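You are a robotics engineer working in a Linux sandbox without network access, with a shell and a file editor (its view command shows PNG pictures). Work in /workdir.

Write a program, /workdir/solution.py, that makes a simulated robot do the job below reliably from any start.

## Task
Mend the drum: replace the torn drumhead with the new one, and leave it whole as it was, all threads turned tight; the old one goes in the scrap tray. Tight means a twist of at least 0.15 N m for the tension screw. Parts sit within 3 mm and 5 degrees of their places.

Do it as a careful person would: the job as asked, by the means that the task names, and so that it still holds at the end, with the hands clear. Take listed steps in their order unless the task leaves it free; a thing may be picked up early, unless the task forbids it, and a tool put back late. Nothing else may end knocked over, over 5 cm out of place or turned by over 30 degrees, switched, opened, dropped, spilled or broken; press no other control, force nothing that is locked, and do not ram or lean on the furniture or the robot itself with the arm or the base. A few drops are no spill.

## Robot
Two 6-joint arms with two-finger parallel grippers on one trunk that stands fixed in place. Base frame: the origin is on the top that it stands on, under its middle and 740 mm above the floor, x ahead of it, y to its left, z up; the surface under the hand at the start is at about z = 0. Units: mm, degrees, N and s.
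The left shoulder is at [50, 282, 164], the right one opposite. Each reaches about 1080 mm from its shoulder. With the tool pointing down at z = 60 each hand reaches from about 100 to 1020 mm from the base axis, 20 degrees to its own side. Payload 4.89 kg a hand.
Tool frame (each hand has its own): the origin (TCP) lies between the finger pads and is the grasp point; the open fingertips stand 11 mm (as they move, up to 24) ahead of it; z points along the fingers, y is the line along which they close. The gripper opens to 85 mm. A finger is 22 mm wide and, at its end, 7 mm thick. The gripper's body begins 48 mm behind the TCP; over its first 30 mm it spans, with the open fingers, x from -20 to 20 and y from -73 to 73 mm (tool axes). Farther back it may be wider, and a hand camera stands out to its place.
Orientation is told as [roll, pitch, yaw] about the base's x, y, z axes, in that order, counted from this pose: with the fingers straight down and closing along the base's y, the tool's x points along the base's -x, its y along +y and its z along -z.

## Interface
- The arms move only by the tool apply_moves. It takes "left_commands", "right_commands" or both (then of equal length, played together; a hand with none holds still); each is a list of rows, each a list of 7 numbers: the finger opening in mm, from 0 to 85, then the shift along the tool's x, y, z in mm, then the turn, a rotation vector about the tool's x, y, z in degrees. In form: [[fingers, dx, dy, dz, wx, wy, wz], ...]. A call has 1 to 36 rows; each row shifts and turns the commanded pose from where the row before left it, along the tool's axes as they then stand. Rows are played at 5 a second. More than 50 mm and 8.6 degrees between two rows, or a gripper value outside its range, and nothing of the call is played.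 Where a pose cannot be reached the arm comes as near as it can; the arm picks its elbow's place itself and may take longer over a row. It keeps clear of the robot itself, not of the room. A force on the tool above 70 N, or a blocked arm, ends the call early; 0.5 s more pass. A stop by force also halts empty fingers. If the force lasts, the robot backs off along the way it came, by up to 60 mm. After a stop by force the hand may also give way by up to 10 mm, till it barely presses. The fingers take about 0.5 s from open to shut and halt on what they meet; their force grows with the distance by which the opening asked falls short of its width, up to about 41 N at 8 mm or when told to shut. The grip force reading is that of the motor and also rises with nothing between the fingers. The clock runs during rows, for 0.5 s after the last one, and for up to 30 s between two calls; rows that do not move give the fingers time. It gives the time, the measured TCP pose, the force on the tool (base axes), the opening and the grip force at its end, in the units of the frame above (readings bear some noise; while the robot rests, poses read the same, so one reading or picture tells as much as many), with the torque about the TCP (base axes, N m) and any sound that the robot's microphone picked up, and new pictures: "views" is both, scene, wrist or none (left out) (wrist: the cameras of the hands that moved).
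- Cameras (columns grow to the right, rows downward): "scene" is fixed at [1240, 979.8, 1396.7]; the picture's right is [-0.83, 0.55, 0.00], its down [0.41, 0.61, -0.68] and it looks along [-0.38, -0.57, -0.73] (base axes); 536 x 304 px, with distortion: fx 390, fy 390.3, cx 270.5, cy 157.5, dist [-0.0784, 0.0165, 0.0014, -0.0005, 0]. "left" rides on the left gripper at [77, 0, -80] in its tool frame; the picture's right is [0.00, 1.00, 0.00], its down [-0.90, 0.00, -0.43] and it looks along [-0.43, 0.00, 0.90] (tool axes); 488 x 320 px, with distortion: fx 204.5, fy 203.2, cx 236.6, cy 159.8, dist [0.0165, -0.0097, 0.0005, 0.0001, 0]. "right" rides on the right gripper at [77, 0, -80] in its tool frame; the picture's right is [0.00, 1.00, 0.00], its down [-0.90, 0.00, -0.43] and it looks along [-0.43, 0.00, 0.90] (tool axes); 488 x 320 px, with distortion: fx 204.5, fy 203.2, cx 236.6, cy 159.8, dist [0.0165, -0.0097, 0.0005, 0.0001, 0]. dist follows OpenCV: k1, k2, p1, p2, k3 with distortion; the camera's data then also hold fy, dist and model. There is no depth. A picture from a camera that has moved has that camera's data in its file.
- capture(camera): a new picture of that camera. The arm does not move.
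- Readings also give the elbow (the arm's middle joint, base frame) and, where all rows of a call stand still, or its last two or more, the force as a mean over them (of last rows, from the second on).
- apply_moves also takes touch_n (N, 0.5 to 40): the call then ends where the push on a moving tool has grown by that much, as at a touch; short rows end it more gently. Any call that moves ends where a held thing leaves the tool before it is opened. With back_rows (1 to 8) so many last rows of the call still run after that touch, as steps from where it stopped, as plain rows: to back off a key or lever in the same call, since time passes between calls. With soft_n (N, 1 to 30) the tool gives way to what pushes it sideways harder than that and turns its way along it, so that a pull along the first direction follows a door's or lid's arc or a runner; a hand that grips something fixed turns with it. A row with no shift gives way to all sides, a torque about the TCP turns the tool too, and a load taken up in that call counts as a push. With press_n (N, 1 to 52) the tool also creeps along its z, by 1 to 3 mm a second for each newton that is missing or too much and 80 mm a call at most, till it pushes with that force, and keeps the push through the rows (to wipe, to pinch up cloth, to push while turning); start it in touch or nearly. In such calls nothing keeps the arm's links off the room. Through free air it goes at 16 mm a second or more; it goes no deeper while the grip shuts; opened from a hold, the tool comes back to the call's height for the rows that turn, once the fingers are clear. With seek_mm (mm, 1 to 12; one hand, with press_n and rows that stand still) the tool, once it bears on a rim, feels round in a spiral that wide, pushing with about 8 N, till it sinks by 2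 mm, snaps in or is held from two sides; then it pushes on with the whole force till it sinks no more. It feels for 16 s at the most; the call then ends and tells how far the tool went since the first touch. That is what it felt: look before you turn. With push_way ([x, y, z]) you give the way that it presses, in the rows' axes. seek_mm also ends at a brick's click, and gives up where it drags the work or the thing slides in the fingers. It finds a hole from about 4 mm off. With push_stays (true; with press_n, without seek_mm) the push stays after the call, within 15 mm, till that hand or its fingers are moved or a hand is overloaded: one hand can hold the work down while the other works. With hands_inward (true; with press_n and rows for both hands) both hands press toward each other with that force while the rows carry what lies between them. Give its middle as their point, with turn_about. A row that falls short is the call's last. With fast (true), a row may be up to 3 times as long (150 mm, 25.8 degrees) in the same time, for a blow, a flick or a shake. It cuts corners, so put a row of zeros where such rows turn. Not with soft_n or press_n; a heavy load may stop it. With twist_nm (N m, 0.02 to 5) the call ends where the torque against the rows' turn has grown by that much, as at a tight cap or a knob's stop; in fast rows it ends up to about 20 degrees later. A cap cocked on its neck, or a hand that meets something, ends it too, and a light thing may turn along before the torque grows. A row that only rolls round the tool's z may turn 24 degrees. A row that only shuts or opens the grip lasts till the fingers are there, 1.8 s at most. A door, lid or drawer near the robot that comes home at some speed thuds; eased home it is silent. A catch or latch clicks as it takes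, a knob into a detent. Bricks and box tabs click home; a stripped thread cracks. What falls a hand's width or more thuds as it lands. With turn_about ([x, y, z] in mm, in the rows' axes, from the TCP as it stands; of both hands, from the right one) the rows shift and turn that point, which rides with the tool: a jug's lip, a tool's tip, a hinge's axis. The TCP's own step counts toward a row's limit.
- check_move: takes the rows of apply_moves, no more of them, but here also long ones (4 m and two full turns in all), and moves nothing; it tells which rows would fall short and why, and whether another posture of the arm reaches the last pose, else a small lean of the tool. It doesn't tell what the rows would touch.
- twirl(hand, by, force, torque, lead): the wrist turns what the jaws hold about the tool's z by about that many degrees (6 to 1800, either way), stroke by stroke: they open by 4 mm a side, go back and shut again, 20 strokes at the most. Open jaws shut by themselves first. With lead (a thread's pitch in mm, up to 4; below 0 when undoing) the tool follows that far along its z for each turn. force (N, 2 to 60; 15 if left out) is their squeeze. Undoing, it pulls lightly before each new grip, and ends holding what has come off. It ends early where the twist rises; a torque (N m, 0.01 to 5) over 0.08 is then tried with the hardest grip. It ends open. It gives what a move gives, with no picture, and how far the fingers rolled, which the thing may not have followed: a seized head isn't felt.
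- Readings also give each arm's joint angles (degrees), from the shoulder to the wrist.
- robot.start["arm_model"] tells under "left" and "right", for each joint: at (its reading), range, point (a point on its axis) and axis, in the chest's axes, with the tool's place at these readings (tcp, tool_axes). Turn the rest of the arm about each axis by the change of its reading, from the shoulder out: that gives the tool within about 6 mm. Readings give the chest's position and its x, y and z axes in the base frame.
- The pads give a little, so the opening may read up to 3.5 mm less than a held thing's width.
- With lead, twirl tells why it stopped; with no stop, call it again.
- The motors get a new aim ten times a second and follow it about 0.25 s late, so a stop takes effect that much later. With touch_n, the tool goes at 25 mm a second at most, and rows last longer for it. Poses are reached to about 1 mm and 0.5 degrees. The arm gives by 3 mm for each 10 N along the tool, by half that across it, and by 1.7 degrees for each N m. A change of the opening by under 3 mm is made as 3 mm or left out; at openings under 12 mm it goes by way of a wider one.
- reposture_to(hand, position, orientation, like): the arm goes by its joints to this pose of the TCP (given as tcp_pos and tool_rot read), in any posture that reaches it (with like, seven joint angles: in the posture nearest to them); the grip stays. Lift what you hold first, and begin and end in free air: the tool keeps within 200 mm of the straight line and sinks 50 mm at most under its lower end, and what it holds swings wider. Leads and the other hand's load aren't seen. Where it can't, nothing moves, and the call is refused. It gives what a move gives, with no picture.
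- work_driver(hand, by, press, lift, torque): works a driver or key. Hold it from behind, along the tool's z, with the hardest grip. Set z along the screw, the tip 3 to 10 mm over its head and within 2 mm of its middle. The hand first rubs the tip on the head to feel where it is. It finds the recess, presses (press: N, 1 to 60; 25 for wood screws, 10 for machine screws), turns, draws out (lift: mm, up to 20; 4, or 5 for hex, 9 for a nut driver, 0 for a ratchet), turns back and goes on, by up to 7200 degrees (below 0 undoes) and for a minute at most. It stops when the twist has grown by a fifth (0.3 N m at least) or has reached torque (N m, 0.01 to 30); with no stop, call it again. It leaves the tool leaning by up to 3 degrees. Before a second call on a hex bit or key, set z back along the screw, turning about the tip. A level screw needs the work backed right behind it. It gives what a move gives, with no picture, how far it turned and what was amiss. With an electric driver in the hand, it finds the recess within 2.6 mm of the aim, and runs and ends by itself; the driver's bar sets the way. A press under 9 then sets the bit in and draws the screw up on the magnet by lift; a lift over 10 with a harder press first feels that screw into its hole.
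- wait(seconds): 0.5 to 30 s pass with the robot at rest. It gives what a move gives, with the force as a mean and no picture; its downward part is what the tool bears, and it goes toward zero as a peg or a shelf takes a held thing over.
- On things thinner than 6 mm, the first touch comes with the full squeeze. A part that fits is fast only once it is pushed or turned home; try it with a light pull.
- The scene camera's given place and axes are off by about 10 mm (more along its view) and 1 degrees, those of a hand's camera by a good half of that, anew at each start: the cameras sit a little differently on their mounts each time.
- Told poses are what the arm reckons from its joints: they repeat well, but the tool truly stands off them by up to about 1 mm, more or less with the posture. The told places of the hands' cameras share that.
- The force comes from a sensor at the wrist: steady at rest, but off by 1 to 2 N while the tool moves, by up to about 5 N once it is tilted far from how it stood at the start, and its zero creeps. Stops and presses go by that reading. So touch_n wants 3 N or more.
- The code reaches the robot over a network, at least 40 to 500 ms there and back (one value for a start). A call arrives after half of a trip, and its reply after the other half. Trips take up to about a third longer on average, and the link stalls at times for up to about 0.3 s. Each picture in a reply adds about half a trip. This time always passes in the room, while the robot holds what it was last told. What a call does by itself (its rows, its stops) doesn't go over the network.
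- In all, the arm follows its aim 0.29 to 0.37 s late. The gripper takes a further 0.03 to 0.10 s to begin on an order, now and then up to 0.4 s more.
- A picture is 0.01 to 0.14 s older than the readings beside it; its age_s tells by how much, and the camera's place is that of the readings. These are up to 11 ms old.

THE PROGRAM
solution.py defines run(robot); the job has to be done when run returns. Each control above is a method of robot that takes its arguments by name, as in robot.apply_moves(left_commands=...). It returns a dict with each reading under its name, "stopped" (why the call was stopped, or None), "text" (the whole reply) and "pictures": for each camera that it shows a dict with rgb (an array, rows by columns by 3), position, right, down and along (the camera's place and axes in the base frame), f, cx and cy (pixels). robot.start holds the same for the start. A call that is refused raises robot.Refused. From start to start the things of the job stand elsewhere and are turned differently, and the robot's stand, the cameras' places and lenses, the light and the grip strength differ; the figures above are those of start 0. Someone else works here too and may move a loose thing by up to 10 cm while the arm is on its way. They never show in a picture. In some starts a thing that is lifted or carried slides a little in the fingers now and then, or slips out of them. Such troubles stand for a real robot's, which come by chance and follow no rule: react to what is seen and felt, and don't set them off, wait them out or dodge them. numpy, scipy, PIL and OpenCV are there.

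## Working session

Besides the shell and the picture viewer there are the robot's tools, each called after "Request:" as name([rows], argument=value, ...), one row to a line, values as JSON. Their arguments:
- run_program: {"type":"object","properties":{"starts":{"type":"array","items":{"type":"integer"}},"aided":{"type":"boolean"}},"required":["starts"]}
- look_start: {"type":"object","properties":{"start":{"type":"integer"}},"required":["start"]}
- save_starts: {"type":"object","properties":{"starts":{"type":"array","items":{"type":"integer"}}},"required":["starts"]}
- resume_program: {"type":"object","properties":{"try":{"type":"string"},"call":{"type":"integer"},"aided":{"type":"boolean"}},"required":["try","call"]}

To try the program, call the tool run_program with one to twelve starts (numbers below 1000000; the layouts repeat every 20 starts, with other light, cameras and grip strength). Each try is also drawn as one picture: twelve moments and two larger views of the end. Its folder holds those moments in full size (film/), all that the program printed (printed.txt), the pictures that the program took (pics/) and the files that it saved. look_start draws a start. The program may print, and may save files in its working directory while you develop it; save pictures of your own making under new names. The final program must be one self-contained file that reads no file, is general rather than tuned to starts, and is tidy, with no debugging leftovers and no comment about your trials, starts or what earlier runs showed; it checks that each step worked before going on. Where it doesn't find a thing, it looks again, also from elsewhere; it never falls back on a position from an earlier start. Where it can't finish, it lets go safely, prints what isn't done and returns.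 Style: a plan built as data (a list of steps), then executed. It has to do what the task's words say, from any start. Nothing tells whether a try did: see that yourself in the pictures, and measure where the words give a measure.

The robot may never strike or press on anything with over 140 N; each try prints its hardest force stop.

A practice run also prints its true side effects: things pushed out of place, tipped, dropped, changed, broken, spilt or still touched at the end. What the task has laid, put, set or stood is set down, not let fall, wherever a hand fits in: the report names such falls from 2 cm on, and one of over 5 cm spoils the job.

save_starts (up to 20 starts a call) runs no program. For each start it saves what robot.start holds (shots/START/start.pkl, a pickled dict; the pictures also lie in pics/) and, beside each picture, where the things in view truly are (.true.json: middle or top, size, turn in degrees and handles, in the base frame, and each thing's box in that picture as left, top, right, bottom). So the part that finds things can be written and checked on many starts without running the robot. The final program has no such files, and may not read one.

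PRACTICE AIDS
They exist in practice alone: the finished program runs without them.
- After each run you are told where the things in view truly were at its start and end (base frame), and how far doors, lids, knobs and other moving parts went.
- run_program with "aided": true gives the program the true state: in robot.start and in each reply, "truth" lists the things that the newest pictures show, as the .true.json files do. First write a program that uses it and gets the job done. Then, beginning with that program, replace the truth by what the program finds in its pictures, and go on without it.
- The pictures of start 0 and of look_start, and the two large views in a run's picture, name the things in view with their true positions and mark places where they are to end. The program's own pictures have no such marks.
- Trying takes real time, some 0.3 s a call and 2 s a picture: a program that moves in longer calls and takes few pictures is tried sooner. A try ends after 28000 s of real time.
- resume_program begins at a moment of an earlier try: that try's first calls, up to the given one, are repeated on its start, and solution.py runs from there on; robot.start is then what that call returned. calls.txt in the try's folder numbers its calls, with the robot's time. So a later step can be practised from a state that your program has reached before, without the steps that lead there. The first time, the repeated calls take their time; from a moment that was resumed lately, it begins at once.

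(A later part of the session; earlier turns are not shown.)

```bash
cd /workdir && cat src/d_shapes.py src/e_bench.py src/dev.py
```

```text
# ---------------------------------------------------------------- what the things look like

LUGS = 96.0 * heading(90.0 * np.arange(4))
HOLES = np.array([[x, 0.0, 0.0] for x in (-70.0, -23.3, 23.3, 70.0)])
HOOP_WALL = 82.0
SCREW_LENGTH = 67.0
SCREW_TOP, LOOSE_TOP, PARKED_TOP = 127.0, 133.5, 75.0
TUBE_TOP, LUG_TOP, EAR_TOP, TRAY_TOP = 45.0, 72.0, 97.0, 27.0
RIM_ON_DRUM, RIM_ON_STAND, RIM_IN_TRAY, HOOP_ON_DRUM, SKIN = 83.0, 31.0, 5.0, 92.0, 19.0


def several(shape, spots, lift=0.0):
    return sum((shape.put(at(point, 0), lift) for point in spots), Shape())


SCREW = ring(12, 0, count=24) + wall(12, -14, 0)
ROUND_SCREW = ring(15, 1) + ring(15, -15) + ring(9, -32)
TUBE = ring(3.9, 0, count=12) + ring(10.25, 0, count=20)
EAR = ring(8.7, 5, count=20) + ring(4.6, 5, count=12)
LUG = ring(4.7, 0, count=16) + ring(7.6, 0, count=20)
LUG_TOPS = several(LUG, LUGS, LUG_TOP)
TIP_END = np.linspace(110, 250, 9)
TIP = (Shape(2.4 * heading(TIP_END) + 2 * UP, heading(TIP_END + 90))
       + line((0, 2.4, 0), (0, 2.4, 20), 3) + line((0, -2.4, 0), (0, -2.4, 20), 3))
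SCREW_OUTLINE = (((-7, 4, 0), (-7, 14, 0)), ((-8, 12.2, 0), (8, 12.2, 0)), ((7, 5, 0), (7, 14, 0)),
                 ((6, 5.5, -3), (24, 5.5, -3)), ((22, 2.4, -6), (43, 2.4, -6)), ((40, 2.4, -10), (60, 2.4, -10)))
LYING_SCREW = sum((line(*np.multiply(ends, [1, side, 1]), 3) for ends in SCREW_OUTLINE for side in (1, -1)),
                  Shape(period=360))
UPENDED_SCREW = ring(12.2, 7, count=24) + ring(12.2, -7, count=24) + ring(5.5, 23, count=12) + wall(12, -7, 7)
DOT = ring(20.5, SKIN, count=48)
HEAD = ring(78.5, SKIN - 1) + ring(85, 6) + wall(78, 0, SKIN - 1) + wall(84.5, 0, 6)
SHELL = ring(76, 100) + ring(70, 100) + wall(75, 0, 100)
HOOP_RINGS = ring(84.3, 21) + ring(80, 21) + wall(84, 0, 21)
HOOP = (HOOP_RINGS + several(EAR, LUGS)).repeating(90)
PLATE = oblong(95.3, 25.3, 3).repeating(180)
POST = ring(44, RIM_ON_STAND + SKIN)
TRAY = oblong(102.3, 102.3, TRAY_TOP).repeating(90)
LEAFLET_FOOT = line((96, -210, 2), (96, 210, 2))
LEAFLET = LEAFLET_FOOT + line((97, 210, 2), (1, 210, 170), 4) + line((97, -210, 2), (1, -210, 170), 4)
LEAFLET_FACE = sum((line((96 - 150 * s, -210, 265 * s), (96 - 150 * s, 210, 265 * s)) for s in np.linspace(0, 1, 9)), Shape())
MARKS = {
    "drum": [(SCREW, SCREW_TOP, lug) for lug in LUGS],
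    "stand": [(TUBE, TUBE_TOP, hole) for hole in HOLES],
    "new head": [(DOT.put([0, 0, 0], -SKIN), RIM_ON_STAND + SKIN, np.zeros(3))],
}


def find_leaflet(views):
    """The place of the leaflet that stands between the arms: first lines that may be its foot, then its sides."""
    def agreement(place, shape=LEAFLET):
        return np.prod(match(views, shape, place))

    y = np.mean([view.picture["position"][1] for view in views]) / 2
    grid = np.array([[(x, y, yaw) for x in np.arange(130.0, 280.0, 2)] for yaw in np.arange(-8.0, 8.1)])
    scores = np.array([[agreement(place, LEAFLET_FOOT) for place in row] for row in grid])
    peaks = scores == ndimage.maximum_filter(scores, 3)
    places = []
    for foot in grid[peaks][np.argsort(-scores[peaks])[:5]]:
        place = max((foot + shift * heading(foot[2] + 90) for shift in np.arange(-400, 400, 2)), key=agreement)
        places.append(refine(views, LEAFLET.repeating(360), place)[0])
    return max(places, key=agreement)


def screw_head(view, near, top, within):
    """The middle of an upright screw's head close to a point, or None if the picture shows none."""
    agreement, place = pinpoint(view, SCREW, near, top)
    return place if agreement > 0.6 and apart(place, near) < within else None


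def brass_spots(views, floors, known):
    """Where two pictures or more show brass on the table or on a round floor (place, radius, height), best first.

    `known` are clouds of points round things whose brass does not count.
    """
    grid = np.stack(np.meshgrid(np.arange(150.0, 760.0, 3), np.arange(-620.0, 620.0, 3), 10.0), axis=-1)[:, :, 0]
    for place, radius, height in floors:
        grid[np.linalg.norm(grid[..., :2] - place[:2], axis=-1) < radius, 2] += height
    shares = []
    for view in views:
        red, green, blue = np.moveaxis(view.rgb[:FINGER_ROW] + 3, -1, 0)
        brass = ((blue < 0.4 * np.percentile(blue / red, 75) * red) & (green > 0.52 * red)).astype(np.float32)
        for pixels in map(view.project, known):
            pixels = np.round(pixels[pixels[:, 0] > -1e3]).astype(np.int32)
            if len(pixels):
                cv2.fillConvexPoly(brass, cv2.convexHull(pixels), 0)
        seen = cv2.remap(brass, view.project(grid).astype(np.float32), None, cv2.INTER_LINEAR)
        shares.append(ndimage.gaussian_filter(seen, 2))
    second, best = np.sort(shares, axis=0)[-2:]
    score = second * (1 + best)
    peaks = (score == ndimage.maximum_filter(score, 15)) & (second > 0.25)
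    return grid[peaks][np.argsort(-score[peaks])]


def gaps_on_table(point, places):
    """How far a point of the table is from each thing's footprint, the arms' feet and the table's edges."""
    def box(place, half_x, half_y):
        local = np.abs(turned([0, 0, -place[2]]) @ at(point[:2] - place[:2], 0))[:2] - [half_x, half_y]
        return np.linalg.norm(np.maximum(local, 0)) + min(local.max(), 0)

    return {
        "drum": apart(point, places["drum"]) - 104,
        "new head": apart(point, places["new head"]) - 127,
        "stand": box(places["stand"], 95, 25),
        "tray": box(places["tray"], 103, 103),
        "leaflet": box(places["leaflet"], 96, 210),
        "arms": apart([point[0], abs(point[1])], [60, 420]) - 100,
        "edges": min(720 - point[0], 590 - abs(point[1] - places["leaflet"][1])),
    }


# ---------------------------------------------------------------- getting about and looking

TRAVEL_HEIGHT = 230.0
CAMERA_OUT, CAMERA_UP = 77.0, 80.0
GUARD = 5.0
LOAD_MARGIN = 35.0
AGREES = {"drum": 0.48, "new head": 0.65, "stand": 0.5, "tray": 0.62, "hoop": 0.48, "old head": 0.5,
          "loose head": 0.55, "fallen screw": 0.3}


class Bench(Rig):
    """The robot together with what it has seen of the table."""

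    def __init__(self, robot):
        super().__init__(robot)
        self.places = {}
        self.mounts = {arm: np.zeros(6) for arm in self.arms}

    def room(self, arm, p, load=None, other_at=None):
        """The least gap that an arm at a pose and its load (points in the tool's axes) leave to anything."""
        other = self.other(arm)
        body, beside = limbs(arm, p), limbs(other, other.home if other_at is None else other_at)
        gaps = [room_around(body, self.places), room_between(body, beside)]
        if load is not None and body is not None:
            carried = np.c_[p[:3] + load @ axes(p).T, np.full(len(load), LOAD_MARGIN)]
            gaps += [off_leaflet(carried[:, :3], self.places["leaflet"]).min() - 15,
                     room_between(carried, beside), room_between(carried, body[UPPER_ARM])]
        return min(gaps)

    def aloft(self, arm, p):
        """The pose at travelling height over a pose, or a little lower where the arm has more room there."""
        choices = [raised(p, max(p[2], TRAVEL_HEIGHT - less)) for less in (0, 15, 30)]
        return max(choices, key=lambda choice: min(self.room(arm, choice), 12.0))

    def upright_room(self, arm, point, z):
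        p = pose(at(point, z), arm.mid_yaw(point))
        return min(self.room(arm, p), self.room(arm, self.aloft(arm, p)))

    def nearest_hand(self, point):
        def ease(arm):
            return min(self.upright_room(arm, point, TRAVEL_HEIGHT), 20.0) - 0.01 * apart(point, arm.base)

        return max(self.arms, key=ease)

    def way(self, arm, start, end, load=None, other_at=None):
        """The corners of a clear way from above one pose to above another, or None."""
        def room(*corners):
            poses = [p for a, b in zip(corners, corners[1:]) for p in between(a, b, 45.0, 20.0)]
            return min(self.room(arm, p, load, other_at) for p in poses)

        start, end = self.aloft(arm, start), self.aloft(arm, end)
        enough = min(15.0, room(start, start), room(end, end)) - 2
        middle = (start + end) / 2
        back = np.r_[heading(bearing(arm.base - middle[:3])), 0, 0, 0]
        detours = ((80, 0), (0, -80), (60, 80), (80, -80), (150, 80), (150, 180))
        ways = [[start, end]] + [[start, raised(middle + pull * back, middle[2] + rise), end] for rise, pull in detours]
        rooms = []
        for corners in ways:
            rooms.append(room(*corners))
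            if rooms[-1] >= enough:
                break
        return ways[np.argmax(rooms)] if max(rooms) >= 0 else None

    def travel(self, arm, target, grip=None):
        """Take a hand up and across until it stands over a target, clear of all that is on the table."""
        way = self.way(arm, arm.aim, target, arm.load, self.other(arm).aim)
        if way is None:
            raise Trouble(f"the {arm.name} arm has no clear way")
        if grip is not None and arm.aim[2] < way[0][2] - 1:
            arm.go(way[0])
        if not arm.go(*way, grip=grip):
            raise Trouble(f"the {arm.name} arm was stopped on its way")
        arm.trust_readings()

    def stow(self, arm):
        if np.abs(arm.aim - arm.home).max() > 20:
            self.travel(arm, arm.home)

    def approach(self, arm, target, grip=None):
        """Travel to a target and come down to it, stopping at any touch."""
        self.travel(arm, target, grip)
        if not arm.go(target, touch_n=GUARD):
            raise Trouble(f"the {arm.name} hand met something on its way down")
        arm.settle(target)

    def view(self, arm):
        return View(self.robot.capture(camera=arm.name)["pictures"][arm.name], self.mounts[arm])

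    def look(self, arm, point, height, yaw=None):
        """A picture from about that height with a point in the middle of what the fingers leave free."""
        self.stow(self.other(arm))
        yaw = arm.aim[5] if yaw is None else yaw
        ahead = CAMERA_OUT - (height + CAMERA_UP - point[2]) * np.tan(np.radians(10))
        back = bearing(arm.base - point)
        shifts = [np.zeros(3)] + [far * heading(back + angle) for far in (30, 70, 130) for angle in (0, 180, 90, -90)]
        for shift, turn in itertools.product(shifts, (0, 45, -45, 90, -90, 135, -135, 180)):
            viewpoint = arm.fit(pose(at(point, height) + ahead * heading(yaw + turn) + shift, yaw + turn))
            if self.room(arm, viewpoint, arm.load) > 12 and self.way(arm, arm.aim, viewpoint, arm.load):
                self.travel(arm, viewpoint)
                return self.view(arm)
        raise Trouble(f"the {arm.name} hand cannot get a view")

    def find(self, arm, name, shape, yaw=None):
        """Measure where a thing is, looking from higher up and from other sides if need be. Gives the picture."""
        top = shape.points[:, 2].max()
        span = np.linalg.norm(shape.points[:, :2], axis=1).max()
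        yaw = arm.aim[5] if yaw is None else yaw
        misses = 0
        for _ in range(7):
            known = self.places[name]
            height = max(TRAVEL_HEIGHT, top + 2.4 * span - CAMERA_UP) + 120 * (misses % 2)
            view = self.look(arm, at(known, top), height, yaw + 70 * (misses // 2))
            fit = search(view, shape, known, 150)
            if merit(fit) < AGREES[name]:
                misses += 1
                continue
            self.places[name], misses = fit[2], 0
            if apart(fit[2], known) < 20 and view.picture["position"][2] < height + CAMERA_UP + 20:
                return view
        raise Trouble(f"the {name} was not found")

    def locate(self, name, shape, lookalike):
        """Find a thing that may lie at any height and askew, though not at the point of something that looks like it.

        Gives its place, lift and tilt.
        """
        def other_thing(place, lift):
            return apart(place, lookalike) < 15 and abs(lift - lookalike[2]) < 16

        arm = self.nearest_hand(self.places[name])
        for height, turn in ((340, 0), (440, 90), (440, 180)):
            view = self.look(arm, at(self.places[name], 50), height, arm.aim[5] + turn)
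            fits = [(*search(view, shape, self.places[name], 0.7 * height, lift), lift) for lift in range(0, 111, 10)]
            place, lift = max(fits, key=lambda fit: merit(fit) * (not other_thing(*fit[2:])))[2:]
            close = [self.look(arm, at(place, lift), lift + 210, arm.mid_yaw(place) + side) for side in (-120, 0, 120)]
            tilts = [(0, 0), *(12 * heading(np.arange(0, 360, 60))[:, :2])]
            lies = [refine(close, shape, place, lift, tilt, True, True) for tilt in tilts]
            lie = max(lies, key=lambda lie: match(close, shape, *lie)[0])
            if match(close, shape, *lie)[0] > AGREES[name] and not other_thing(*lie[:2]):
                self.places[name] = lie[0]
                return lie
        raise Trouble(f"the {name} was not found")

# ---- development hooks
import pickle, time, traceback
TRUTH={}
class Spy:
    def __init__(s,robot):
        s.r=robot; s.start=robot.start; s.Refused=robot.Refused; s.n=0; s.last=robot.start; s.note(robot.start); s.log=open('log.txt','w'); s.k=0
    def note(s,r):
        new={}
        for t in r.get('truth') or []:
            if 'centre' in t: new.setdefault(t['name'],[]).append(t)
        TRUTH.update(new)
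    def say(s,*a): print(*a,file=s.log,flush=True)
    def apply_moves(s,**k):
        L=s.last=s.r.apply_moves(**k); s.n+=1
        ex=[l.replace('the force on the tool changed by as much as was asked','TOUCH').split('; the commanded')[0][:200] for l in L['text'].split('\n') if not l.startswith(('left_','right_','chest','time')) and 'joints allow' not in l and 'so far' not in l]
        for h in('left','right'):
            if h+'_commands' in k:
                s.say(f"#{s.n} t={L['time_s']} {h[0]}",L[h+'_tcp_pos'],L[h+'_tool_rot'],'F',L.get(h+'_mean force',L[h+'_contact_force']),'T',L[h+'_torque'],'o',L[h+'_opening'],L[h+'_grasp_force'],{a:b for a,b in k.items() if 'commands' not in a} or '',*[('!! ' if 'TOUCH' not in e and 'torque grew' not in e else '')+e for e in ex])
        return L
    def capture(s,camera):
        r=s.r.capture(camera=camera); s.n+=1; s.note(r); s.pic=r
        return r
def r1(a): return np.round(np.asarray(a,float),1).tolist()
_view=Bench.view
def view(self,arm):
    v=_view(self,arm); S=self.robot; name=f'v{S.n:04d}{arm.name[0]}'
    state={k:getattr(self,k,None) for k in('screws','tops','tip','patch','hole_of','hoop','old_head','new_head','places','hold')}
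    pickle.dump(dict(pic=v.picture,truth=S.pic.get('truth'),mount=v.mount.copy(),state=state,aim=arm.aim,pose=arm.pose,step=getattr(S,'step','')),open(name+'.pkl','wb'))
    S.say(f'#{S.n} view',name,[(t['name'].split()[-1][-4:] if 'head' not in t['name'] else t['name'][:3],t['centre'],t['yaw'],t['tilt']) for t in S.pic.get('truth') or [] if 'centre' in t and 'leaf' not in t['name'] and t['name']!='drumhead stand'])
    return v
Bench.view=view
_search=search
def search(view,shape,near,reach,lift=0.0):
    f=_search(view,shape,near,reach,lift)
    if reach in(8,10,150): SPY.say('   fit',reach,round(f[0],2),round(f[1],2),r1(f[2]),'was',r1(near))
    return f
_pin=pinpoint
def pinpoint(view,shape,near,lift=0.0):
    f=_pin(view,shape,near,lift); SPY.say('   pin',len(shape.points),round(f[0],2),r1(f[1][:2]),'off',r1(f[1][:2]-near[:2])); return f
_cal=calibrate
def calibrate(views,marks,starts):
    r=_cal(views,marks,starts); SPY.say('   calibrated',round(r,2),r1(views[0].mount),len(starts)); return r
_pc=plan_clasp
def plan_clasp(*a,**k):
    r=_pc(*a,**k); SPY.say('   clasp',r[0],r[1],list(r[2].values())); return r
_cp=Job.choose_pick
def cp(self,k,head,way):
    arm,p=_cp(self,k,head,way); SPY.say('   PICK',r1(head),round(way),arm.name,tuple(p),'room',round(self.picking_room(arm,head,way,p,self.top_edges(head[2]-5)),1)); return arm,p
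Job.choose_pick=cp
_is=Job.inspect_screw
def ins(self,place,z):
    r=_is(self,place,z); SPY.say('   INSPECT',r1(place),z,'->',round(r[0],2),r1(r[1][0]),round(r[1][1])); return r
Job.inspect_screw=ins
_ftip=Job.find_tip
def ftip(self,*a):
    t=_ftip(self,*a); SPY.say('   TIP',None if t is None else (r1(t),round(lean_of(t)))); return t
Job.find_tip=ftip
_attempt=attempt
def attempt(job,name,action,*a):
    S=job.robot; S.step=name; S.say('== STEP',name,'call',S.n,{k:r1(v) for k,v in job.places.items()} if 'reach' in name else '')
    pickle.dump(dict(n=S.n,state={k:(getattr(v,'name',v) if k=='holder' else v) for k,v in job.__dict__.items() if k not in('robot','reply','left','right','arms','mounts')},mounts=[job.mounts[x] for x in job.arms]),open('state_'+name.replace(' ','_')+'.pkl','wb'))
    def act(job,*a):
        try: action(job,*a)
        except Exception as e: S.say('!! TROUBLE',repr(e)); raise
    return _attempt(job,name,act,*a)
_run=run
def run(robot):
    global SPY
    SPY=Spy(robot); t0=time.process_time()
    try: _run(SPY)
    except Exception: traceback.print_exc(); SPY.say('!! CRASH',traceback.format_exc())
    print('time',SPY.last['time_s'],'calls',SPY.n,'cpu',round(time.process_time()-t0))
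```

```bash
cd /workdir && sed -n 1,430p src/f_job.py
```

```text
# ---------------------------------------------------------------- the job

SCREW_GRIP, SCREW_OPENING, SCREW_HANG = 141.5, 38.0, 9.0
HOOP_GRIP, HOOP_OPENING = 35.5, 25.0
STROKE, PITCH = 320.0, 1.0
TIGHT = 0.27
GENTLY = 1.5
HEAD_IN_HAND = np.array([0.0, 0.0, SCREW_HANG + 7])
LYING_SLOPE = 11.0

# A way to take a lying screw: how far from the middle of its head, how far short of its axis, and how wide it
# is there; the hand's yaw from the screw's direction, its roll about the screw, and its slant.
Pick = collections.namedtuple("Pick", "along short width turn roll slant")
STANDING_UP, PLAIN_PICK = Pick(0, 0, 25, 180, 0, 45), Pick(0, 0, 25, 180, 0, 0)
PICK_KINDS = (
    ((0, 0, 25), (0,), (0, 20, -20)), ((0, 0, 28), (25, -25), (0,)),
    ((0, 10, 17), (90,), (0,)), ((0, 10, 25), (60, 120), (0,)),
    ((20, 0, 11), (0,), (0, 18, -18)), ((37, 0, 5), (0,), (0, 10, -10)), ((50, 0, 5), (0,), (0,)),
)
PICKS = [Pick(*where, turn + flip, roll, slant) for where, turns, rolls in PICK_KINDS
         for turn, flip, roll, slant in itertools.product(turns, (180, 0), rolls, (0, 20, 40, -20))]


def hanging_tip(lean):
    """Where the tip of a screw is, in the tool's axes, that hangs in the fingers at an angle."""
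    return HEAD_IN_HAND + turned([0, lean, 0]) @ [0, 0, SCREW_LENGTH - 7]


def lean_of(tip):
    lean = np.degrees(np.arctan2(tip[0], tip[2] - HEAD_IN_HAND[2]))
    return lean if abs(lean) > 4 else 0.0


def tip_pose(tip, point, yaw):
    """The pose in which the held screw stands upright with its tip at a point."""
    return holding_pose(tip, point, yaw, -lean_of(tip))


def picking_pose(arm, head, way, pick):
    """The pose in which a hand takes a screw that lies with its head at a point and its tip in a direction."""
    point, yaw = head + pick.along * (heading(way) - np.tan(np.radians(LYING_SLOPE)) * UP), way + pick.turn
    rot = turned(pick.roll * heading(way)) @ axes(pose(point, yaw)) @ turned([0, pick.slant, 0])
    return arm.fit(pose_from(point - rot @ (HEAD_IN_HAND + pick.short * UP), rot, yaw))


class Job(Bench):
    """The steps of the job and how far it has come.

    Each part is at a named place, in a "hand", or "astray": out of the hand and not yet seen again.
    """

    def __init__(self, robot):
        super().__init__(robot)
        self.screws = dict.fromkeys(range(4), "drum")
        self.tops = dict.fromkeys(range(4), SCREW_TOP)
        self.hole_of = {}
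        self.hoop, self.old_head, self.new_head = "drum", "drum", "stand"
        self.holder, self.hold, self.tip, self.patch = None, None, None, None
        self.drum_stood, self.hoop_offset = None, np.zeros(3)
        self.failed_picks = []

    # ------------------------------------------------------------ seeing the things as they are now

    def shape(self, name):
        if name == "drum":
            if self.hoop == "drum":
                shape = HOOP_RINGS.put([0, 0, 0], HOOP_ON_DRUM)
                for k, lug in enumerate(LUGS):
                    shape += SCREW.put(lug, self.tops[k]) if self.screws[k] == "drum" else EAR.put(lug, HOOP_ON_DRUM)
            elif "drum" in (self.old_head, self.new_head):
                shape = HEAD.put([0, 0, 0], RIM_ON_DRUM) + LUG_TOPS
            else:
                shape = SHELL + LUG_TOPS
            return (shape + DOT.put([0, 0, 0], RIM_ON_DRUM) if self.new_head == "drum" else shape).repeating(90)
        if name == "stand":
            free = self.free_holes()
            return PLATE + several(TUBE, HOLES[free], TUBE_TOP) + several(SCREW, np.delete(HOLES, free, 0), PARKED_TOP)
        return {"new head": (HEAD + DOT).put([0, 0, 0], RIM_ON_STAND), "tray": TRAY, "hoop": HOOP}[name]

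    def measure(self, arm, name, yaw=None):
        return self.find(arm, name, self.shape(name), yaw)

    def survey(self):
        """Find everything from above, and learn how the hands' cameras sit on their mounts."""
        names = ("drum", "new head", "stand", "tray")
        views = {arm: [] for arm in self.arms}
        fits = {name: (0.0, 0.0, None) for name in names}
        for count, (x, y) in enumerate(((370, 240), (540, 220), (480, 340), (640, 160))):
            self.together({arm: pose([x, -arm.side * y, 420], 0) for arm in self.arms}, grips=dict.fromkeys(self.arms, 85))
            for arm in self.arms:
                view = self.view(arm)
                views[arm].append(view)
                for name in names:
                    fit = search(view, self.shape(name), np.array([x, -arm.side * y, 0.0]), 260)
                    fits[name] = max(fits[name], fit, key=merit)
            if count and all(merit(fits[name]) > AGREES[name] for name in names):
                break
        else:
            raise Trouble("not found: " + ", ".join(name for name in names if merit(fits[name]) <= AGREES[name]))
        self.places.update({name: fit[2] for name, fit in fits.items()})
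        self.places["leaflet"] = np.mean([find_leaflet(views[arm][:1]) for arm in self.arms], axis=0)
        for arm in (self.right, self.left):
            self.tune_camera(arm, views[arm])
        self.places["leaflet"] = find_leaflet([views[arm][0] for arm in self.arms])
        for name in names:
            fit = max((search(view, self.shape(name), self.places[name], 60) for arm in self.arms for view in views[arm]), key=merit)
            self.places[name] = fit[2]

    def tune_camera(self, arm, views):
        top = at(self.places["drum"], SCREW_TOP)
        for turn, height in ((-135, 290), (-45, 230), (45, 290), (135, 230)):
            views.append(self.look(arm, top, height, arm.mid_yaw(top) + turn))
        marks, starts = [], {}
        for name, parts in MARKS.items():
            for v, view in enumerate(views):
                fit = search(view, self.shape(name), self.places[name], 25)
                if merit(fit) > AGREES[name] - 0.1:
                    starts.update({(v, len(marks) + m): spot(fit[2], part[2]) for m, part in enumerate(parts)})
            marks += [part[:2] for part in parts]
        mount = self.mounts[arm]
        if calibrate(views, marks, starts) > 0.3 or np.abs(mount / [30, 30, 30, 3, 3, 3]).max() > 1:
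            mount[:] = 0
            raise Trouble(f"the pictures of the {arm.name} camera do not agree")

    # ------------------------------------------------------------ moving the drum

    def room_at_screws(self, drum):
        return min(max(self.upright_room(arm, spot(drum, lug), SCREW_GRIP) for arm in self.arms) for lug in LUGS)

    def draw_drum_near(self):
        """Where a screw is out of easy reach, slide the drum to the nearest free place from which it is not."""
        drum = self.places["drum"]
        if self.room_at_screws(drum) > 12:
            return
        needed = {name: min(gap - 1, 135) for name, gap in gaps_on_table(drum, self.places).items() if name != "drum"}
        for distance, angle in itertools.product(np.arange(20, 200, 10), np.arange(0, 360, 15)):
            goal = drum + distance * heading(angle)
            gaps = gaps_on_table(goal, self.places)
            if all(gaps[name] > gap for name, gap in needed.items()) and self.room_at_screws(goal) > 22:
                self.drum_stood = drum if self.drum_stood is None else self.drum_stood
                return self.slide_drum(goal)
        raise Trouble("there is no place from which all screws can be reached")

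    def slide_drum_back(self):
        if self.drum_stood is not None:
            self.slide_drum(self.drum_stood)

    def slide_drum(self, goal):
        arm, hold, _ = self.choose_hoop_hold((self.places["drum"], HOOP_ON_DRUM), (goal, HOOP_ON_DRUM))
        self.measure(arm, "drum")
        self.grip_hoop(arm, hold, self.places["drum"], HOOP_ON_DRUM)
        end = self.hoop_pose(arm, hold, goal, HOOP_ON_DRUM)
        arm.go(np.r_[end[:5], arm.aim[5] + wrap(end[5] - arm.aim[5])], step=8)
        arm.fingers(HOOP_OPENING)
        self.places["drum"] = goal
        self.measure(arm, "drum")
        if apart(self.places["drum"], goal) > 8:
            raise Trouble("the drum did not follow the hand")

    # ------------------------------------------------------------ handling a screw

    def lug(self, k):
        return spot(self.places["drum"], LUGS[k])

    def hole(self, j):
        return spot(self.places["stand"], HOLES[j])

    def free_holes(self):
        taken = [self.hole_of[k] for k, where in self.screws.items() if where == "stand"]
        return [j for j in range(4) if j not in taken]

    def choose_hand_and_hole(self, k):
        """The hand and the stand's hole for a screw, such that the screws still in the drum are served too."""
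        waiting = [k] + [n for n, where in self.screws.items() if where == "drum" and n != k]
        at_lug = {(arm, n): self.upright_room(arm, self.lug(n), SCREW_GRIP) for arm in self.arms for n in range(4)}
        at_hole = {(arm, j): self.upright_room(arm, self.hole(j), PARKED_TOP) for arm in self.arms for j in range(4)}

        def room(arm, n, j):
            return min(at_lug[arm, n], at_hole[arm, j], 30.0 if arm is self.left else 29.0)

        def rooms(holes):
            return sorted(max(room(arm, n, j) for arm in self.arms) for n, j in zip(waiting, holes))

        hole = max(itertools.permutations(self.free_holes(), len(waiting)), key=rooms)[0]
        return max(self.arms, key=lambda arm: room(arm, k, hole)), hole

    def hole_pose(self, arm, j, z, tip):
        """A screw's tip at a height over a hole: fingers closing along the row, the camera away from the drum."""
        towards_drum = bearing(self.places["drum"] - self.places["stand"])
        yaw = towards_drum + wrap(self.places["stand"][2] + 90 - towards_drum, 180)
        choices = [arm.fit(tip_pose(tip, at(self.hole(j), z), yaw + turn)) for turn in (0, 180)]
        return max(choices, key=lambda p: min(self.room(arm, p), 5.0))

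    def grip_screw(self, arm):
        arm.grasp("screw", 21.5, 27.0)

    def over_screw(self, arm, k, way):
        """Bring the open fingers round a screw on the drum, ready to undo it (way 1) or do it up (way -1)."""
        view = self.measure(arm, "drum")
        point = screw_head(view, self.lug(k), self.tops[k], 8 if self.tops[k] >= LOOSE_TOP else 3)
        point = self.lug(k) if point is None else point
        start = pose(at(point, SCREW_GRIP), arm.mid_yaw(point) - way * STROKE / 2)
        self.approach(arm, start, SCREW_OPENING)
        return start

    def turn(self, arm, k, by, step=23.5, **options):
        """Turn a gripped screw, following its thread. False if it was stopped."""
        begin = arm.aim
        end = begin + [0, 0, by / 360 * PITCH, 0, 0, by]
        whole = self.play({arm: between(begin, end, 45.0, step)}, **options)
        self.tops[k] += (arm.aim[5] - begin[5]) / 360 * PITCH
        return whole

    def regrip(self, arm, start):
        """Let go of the screw and roll back for another stroke. Gives the force on the free hand."""
        arm.fingers(SCREW_OPENING)
        arm.go(np.r_[start[:5], arm.aim[5]])
        arm.roll(start[5])
        arm.settle(start, 1.2)
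        unloaded = arm.force
        self.grip_screw(arm)
        return unloaded

    def holds_fast(self, arm, unloaded):
        """Pull at the gripped screw until it follows or resists. If the thread holds it, go back down."""
        aim, height = arm.aim, arm.pose[2]
        for pull in np.arange(3.0, 9.0, 1.2):
            self.play({arm: [raised(aim, aim[2] + pull)] * 4})
            if (unloaded - arm.force)[2] > 2.2:
                arm.go(aim)
                return True
            if arm.pose[2] > height + 2.5:
                break
        return False

    def touch_down(self, arm, point, z):
        """Bring the held screw's tip over a point and lower it towards z. Gives how far short it stops."""
        above = tip_pose(self.tip, at(point, point_of(arm.aim, self.tip)[2]), arm.aim[5])
        arm.settle(above, 0.5)
        arm.go(tip_pose(self.tip, at(point, z - 3), above[5]), step=GENTLY, touch_n=3.5)
        return point_of(arm.pose, self.tip)[2] - z

    def feel_in(self, arm, hole, z, slack):
        """Lower the held screw through a hole until its tip is about at z. Gives how far off the hole was found."""
        for offset in ROUND_ABOUT:
            if self.touch_down(arm, hole + offset, z) < slack:
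                return offset
            arm.shift([0, 0, 4])
        self.tip = None
        raise Trouble("the screw does not find its hole")

    def find_tip(self, arm, expected=0.0):
        """Where the held screw's tip is in the tool's axes, as seen against the drumhead; None if it is not seen."""
        def fit(lean):
            guess = point_of(now, hanging_tip(lean))
            agreement, seen = pinpoint(view, TIP.put([0, 0, now[5]], 0, lean * heading(now[5] + 90)[:2]), guess, guess[2])
            return agreement - 0.006 * abs(lean - expected), (at(seen, guess[2]) - now[:3]) @ axes(now)

        self.stow(self.other(arm))
        for yaw in arm.aim[5] + np.array([0, 50]):
            aside = (20 + 1.2 * expected) * heading(yaw)
            self.travel(arm, arm.fit(pose(at(self.places["drum"], TRAVEL_HEIGHT) + aside, yaw)))
            view, now = self.view(arm), arm.pose
            tip = max((fit(expected + more) for more in (0, -8, 8, -16, 16)), key=lambda found: found[0])[1]
            agreement, tip = fit(lean_of(tip))
            if agreement > 0.5:
                return tip
        return None

    # ------------------------------------------------------------ taking screws out

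    def take_out_screw(self, k):
        """Bring a screw to the stand from wherever it is."""
        moves = {"drum": self.unscrew, "hand": self.park_screw, "astray": self.look_for_screw}
        for _ in range(8):
            if self.screws[k] == "stand":
                return
            moves[self.screws[k]](k)
        raise Trouble("the screw does not stay in the stand")

    def unscrew(self, k):
        arm, self.hole_of[k] = self.choose_hand_and_hole(k)
        start = self.over_screw(arm, k, 1)
        unloaded = arm.force
        self.grip_screw(arm)
        for stroke in range(16):
            if self.tops[k] > LOOSE_TOP - 0.5 and not self.holds_fast(arm, unloaded):
                break
            if stroke:
                unloaded = self.regrip(arm, start)
            self.turn(arm, k, STROKE)
        else:
            raise Trouble("the screw does not come out")
        self.holder, self.screws[k], self.tip = arm, "hand", hanging_tip(0)
        if not arm.shift([0, 0, 45], touch_n=GUARD):
            raise Trouble("the screw catches in the hoop")

    def park_screw(self, k):
        """Stand the held screw in its hole. One that hangs in an unknown way is laid down to be taken afresh."""
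        arm, j = self.holder, self.hole_of[k]
        if self.tip is None:
            self.tip = self.find_tip(arm)
        if self.tip is None:
            return self.lay_screw_down(k, PLAIN_PICK)
        self.measure(arm, "stand", self.hole_pose(arm, j, TUBE_TOP, self.tip)[5])
        self.approach(arm, self.hole_pose(arm, j, TUBE_TOP + 14, self.tip))
        self.feel_in(arm, self.hole(j), PARKED_TOP - SCREW_LENGTH, 26)
        arm.fingers(SCREW_OPENING)
        self.screws[k] = "astray"

    def look_for_screw(self, k):
        """See whether a screw stands in the stand or in the drum; else find where it lies and pick it up."""
        left_at = at(self.holder.aim, 0)
        view = self.measure(self.holder, "stand")
        for j in self.free_holes():
            if screw_head(view, self.hole(j), PARKED_TOP, 5) is not None:
                self.screws[k], self.hole_of[k] = "stand", j
                return
        view = self.measure(self.holder, "drum")
        if screw_head(view, self.lug(k), LOOSE_TOP, 8) is not None:
            self.screws[k], self.tops[k] = "drum", LOOSE_TOP
        else:
            self.pick_up_screw(k, *self.find_fallen_screw(left_at))

    # ------------------------------------------------------------ a screw that has fallen over

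    def stray_brass(self, views):
        """The points at which pictures show brass that is neither an upright screw nor a drawing on the leaflet."""
        floors = [(self.places["drum"], 80, RIM_ON_DRUM + SKIN),
                  (self.places["new head"], 44 if self.new_head == "drum" else 80, RIM_ON_STAND + SKIN)]
        if self.old_head == "tray":
            floors.append((self.places["old head"], 80, RIM_IN_TRAY + SKIN))
        tops = [at(self.lug(k), self.tops[k]) for k, where in self.screws.items() if where == "drum"]
        tops += [at(self.hole(j), PARKED_TOP) for j in range(4) if j not in self.free_holes()]
        known = [ROUND_SCREW.points + top for top in tops] + [LEAFLET_FACE.put(self.places["leaflet"]).points]
        return brass_spots(views, floors, known)

    def find_fallen_screw(self, near):
        """The middle of a fallen screw's head, and the direction of its tip; None for that if it points up."""
        middle = at(self.places["drum"] + self.places["stand"], 0) / 2
        around = [middle + [x, y, 0] for y in (0, 220, -220) for x in (-60, 90)]
        views, inspected = [], []
        for count, point in enumerate([near, near, *around]):
            views.append(self.look(self.nearest_hand(point), point, 380, 180 * count + 90 * (count // 2)))
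            for brass in self.stray_brass(views)[:2] if count else ():
                if all(apart(brass, other) > 20 for other in inspected):
                    inspected.append(brass)
                    agreement, *lie = self.inspect_screw(views, brass)
                    if agreement > AGREES["fallen screw"]:
                        return lie
        raise Trouble("the fallen screw was not found")

    def inspect_screw(self, views, brass):
        """Look from both sides at what may be a fallen screw. Gives the agreement, and how it lies."""
        def fit(shape, views):
            place = max((search(view, shape, at(brass, 0), 9, brass[2]) for view in views), key=merit)[2]
            place, z, _ = refine(views, shape, place, brass[2], free_lift=True)
            agreement = match(views, shape, place, z)[0] * (np.linalg.norm(at(place, z) - brass) < 16)
            return agreement, at(place, z), place[2] if shape.period else None

        arm, way = self.nearest_hand(brass), fit(LYING_SCREW, views)[2]
        close = [self.look(arm, brass, max(TRAVEL_HEIGHT, brass[2] + 150), way + turn) for turn in (90, -90)]
        if all(apart(point, brass) > 15 for point in self.stray_brass(close + views[-1:])):
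            return 0.0, brass, None
        return max(fit(LYING_SCREW, close), fit(UPENDED_SCREW, close), key=lambda found: found[0])

    def top_edges(self, above):
        """Points along the edges of all that stands on the table and is higher than that."""
        shapes = [self.shape(name).put(self.places[name]) for name in ("drum", "stand", "tray")]
        shapes.append((POST if self.new_head == "drum" else self.shape("new head")).put(self.places["new head"]))
        if self.old_head == "tray":
            shapes.append(HEAD.put(self.places["old head"], RIM_IN_TRAY))
        points = sum(shapes, Shape()).points
        return points[points[:, 2] > above]

    def picking_room(self, arm, head, way, pick, edges):
        p = picking_pose(arm, head, way, pick)
        body = limbs(arm, p)
        if body is None or self.room(arm, self.aloft(arm, p)) < 2 or room_by_leaflet(body, self.places) < 2:
            return -100.0
        return room_for_hand(p, pick.width + 12, edges[np.linalg.norm(edges - head, axis=1) < 220])

    def choose_pick(self, k, head, way):
        """The hand and the pick for a lying screw: one that can stand it up, or else the plainest that has room."""
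        def worth(choice):
            arm, pick = choice
            effort = np.abs([pick.along, pick.short, wrap(pick.turn, 90), pick.roll, pick.slant]) @ [4, 10, 6, 10, 2]
            failures = sum(apart(head, point) < 30 and pick[:3] == old[:3] for point, old in self.failed_picks)
            return min(self.picking_room(arm, head, way, pick, edges), 6.0) - effort / 100 - 3 * failures

        parker, edges = self.choose_hand_and_hole(k)[0], self.top_edges(head[2] - 5)
        if worth((parker, STANDING_UP)) > 1:
            return parker, STANDING_UP
        best = max(itertools.product(self.arms, PICKS), key=worth)
        if worth(best) < -25:
            raise Trouble("no hand has room at the fallen screw")
        return best

    def pick_up_screw(self, k, head, way):
        """Take a lying screw. Unless the hand can then stand it up, it is laid down where there is more room."""
        arm, pick = self.choose_pick(k, head, way)
        p = picking_pose(arm, head, way, pick)
        self.holder, self.hole_of[k] = arm, self.choose_hand_and_hole(k)[1]
        self.failed_picks.append((head, pick))
        self.stow(self.other(arm))
        self.approach(arm, raised(p, p[2] + 12), pick.width + 12)
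        if not arm.go(raised(p, p[2] - 3), step=GENTLY, touch_n=4):
            arm.shift([0, 0, 0.5])
        arm.grasp("screw", pick.width / 4, 30.0)
        self.screws[k], self.tip = "hand", None
        if not arm.shift([0, 0, 40], step=5, touch_n=GUARD):
            raise Trouble("the screw is caught where it lies")
        self.failed_picks.pop()
        if pick == STANDING_UP:
            self.tip = self.find_tip(arm, 90 - LYING_SLOPE - pick.slant)
        if self.tip is None:
            self.lay_screw_down(k, pick)

    def lay_screw_down(self, k, pick):
        """Lower the held screw onto the bare table, turned so that it can be stood up from there."""
        arm, parker, edges = self.holder, self.choose_hand_and_hole(k)[0], self.top_edges(0)
        points = [np.array([x, y, 12.5]) for x in np.arange(300, 660, 30) for y in np.arange(-480, 500, 30)]
        points = [point for point in points if min(gaps_on_table(point, self.places).values()) > 70]
        points.sort(key=lambda point: apart(point, self.places["stand"]))
        for point, way in itertools.product(points, range(0, 360, 45)):
            needs = [(arm, point, way, pick), *((parker, point, way + turn, STANDING_UP) for turn in (0, 25, -25))]
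            if all(self.picking_room(*need, edges) > 12 for need in needs):
                p = picking_pose(arm, point, way, pick)
```

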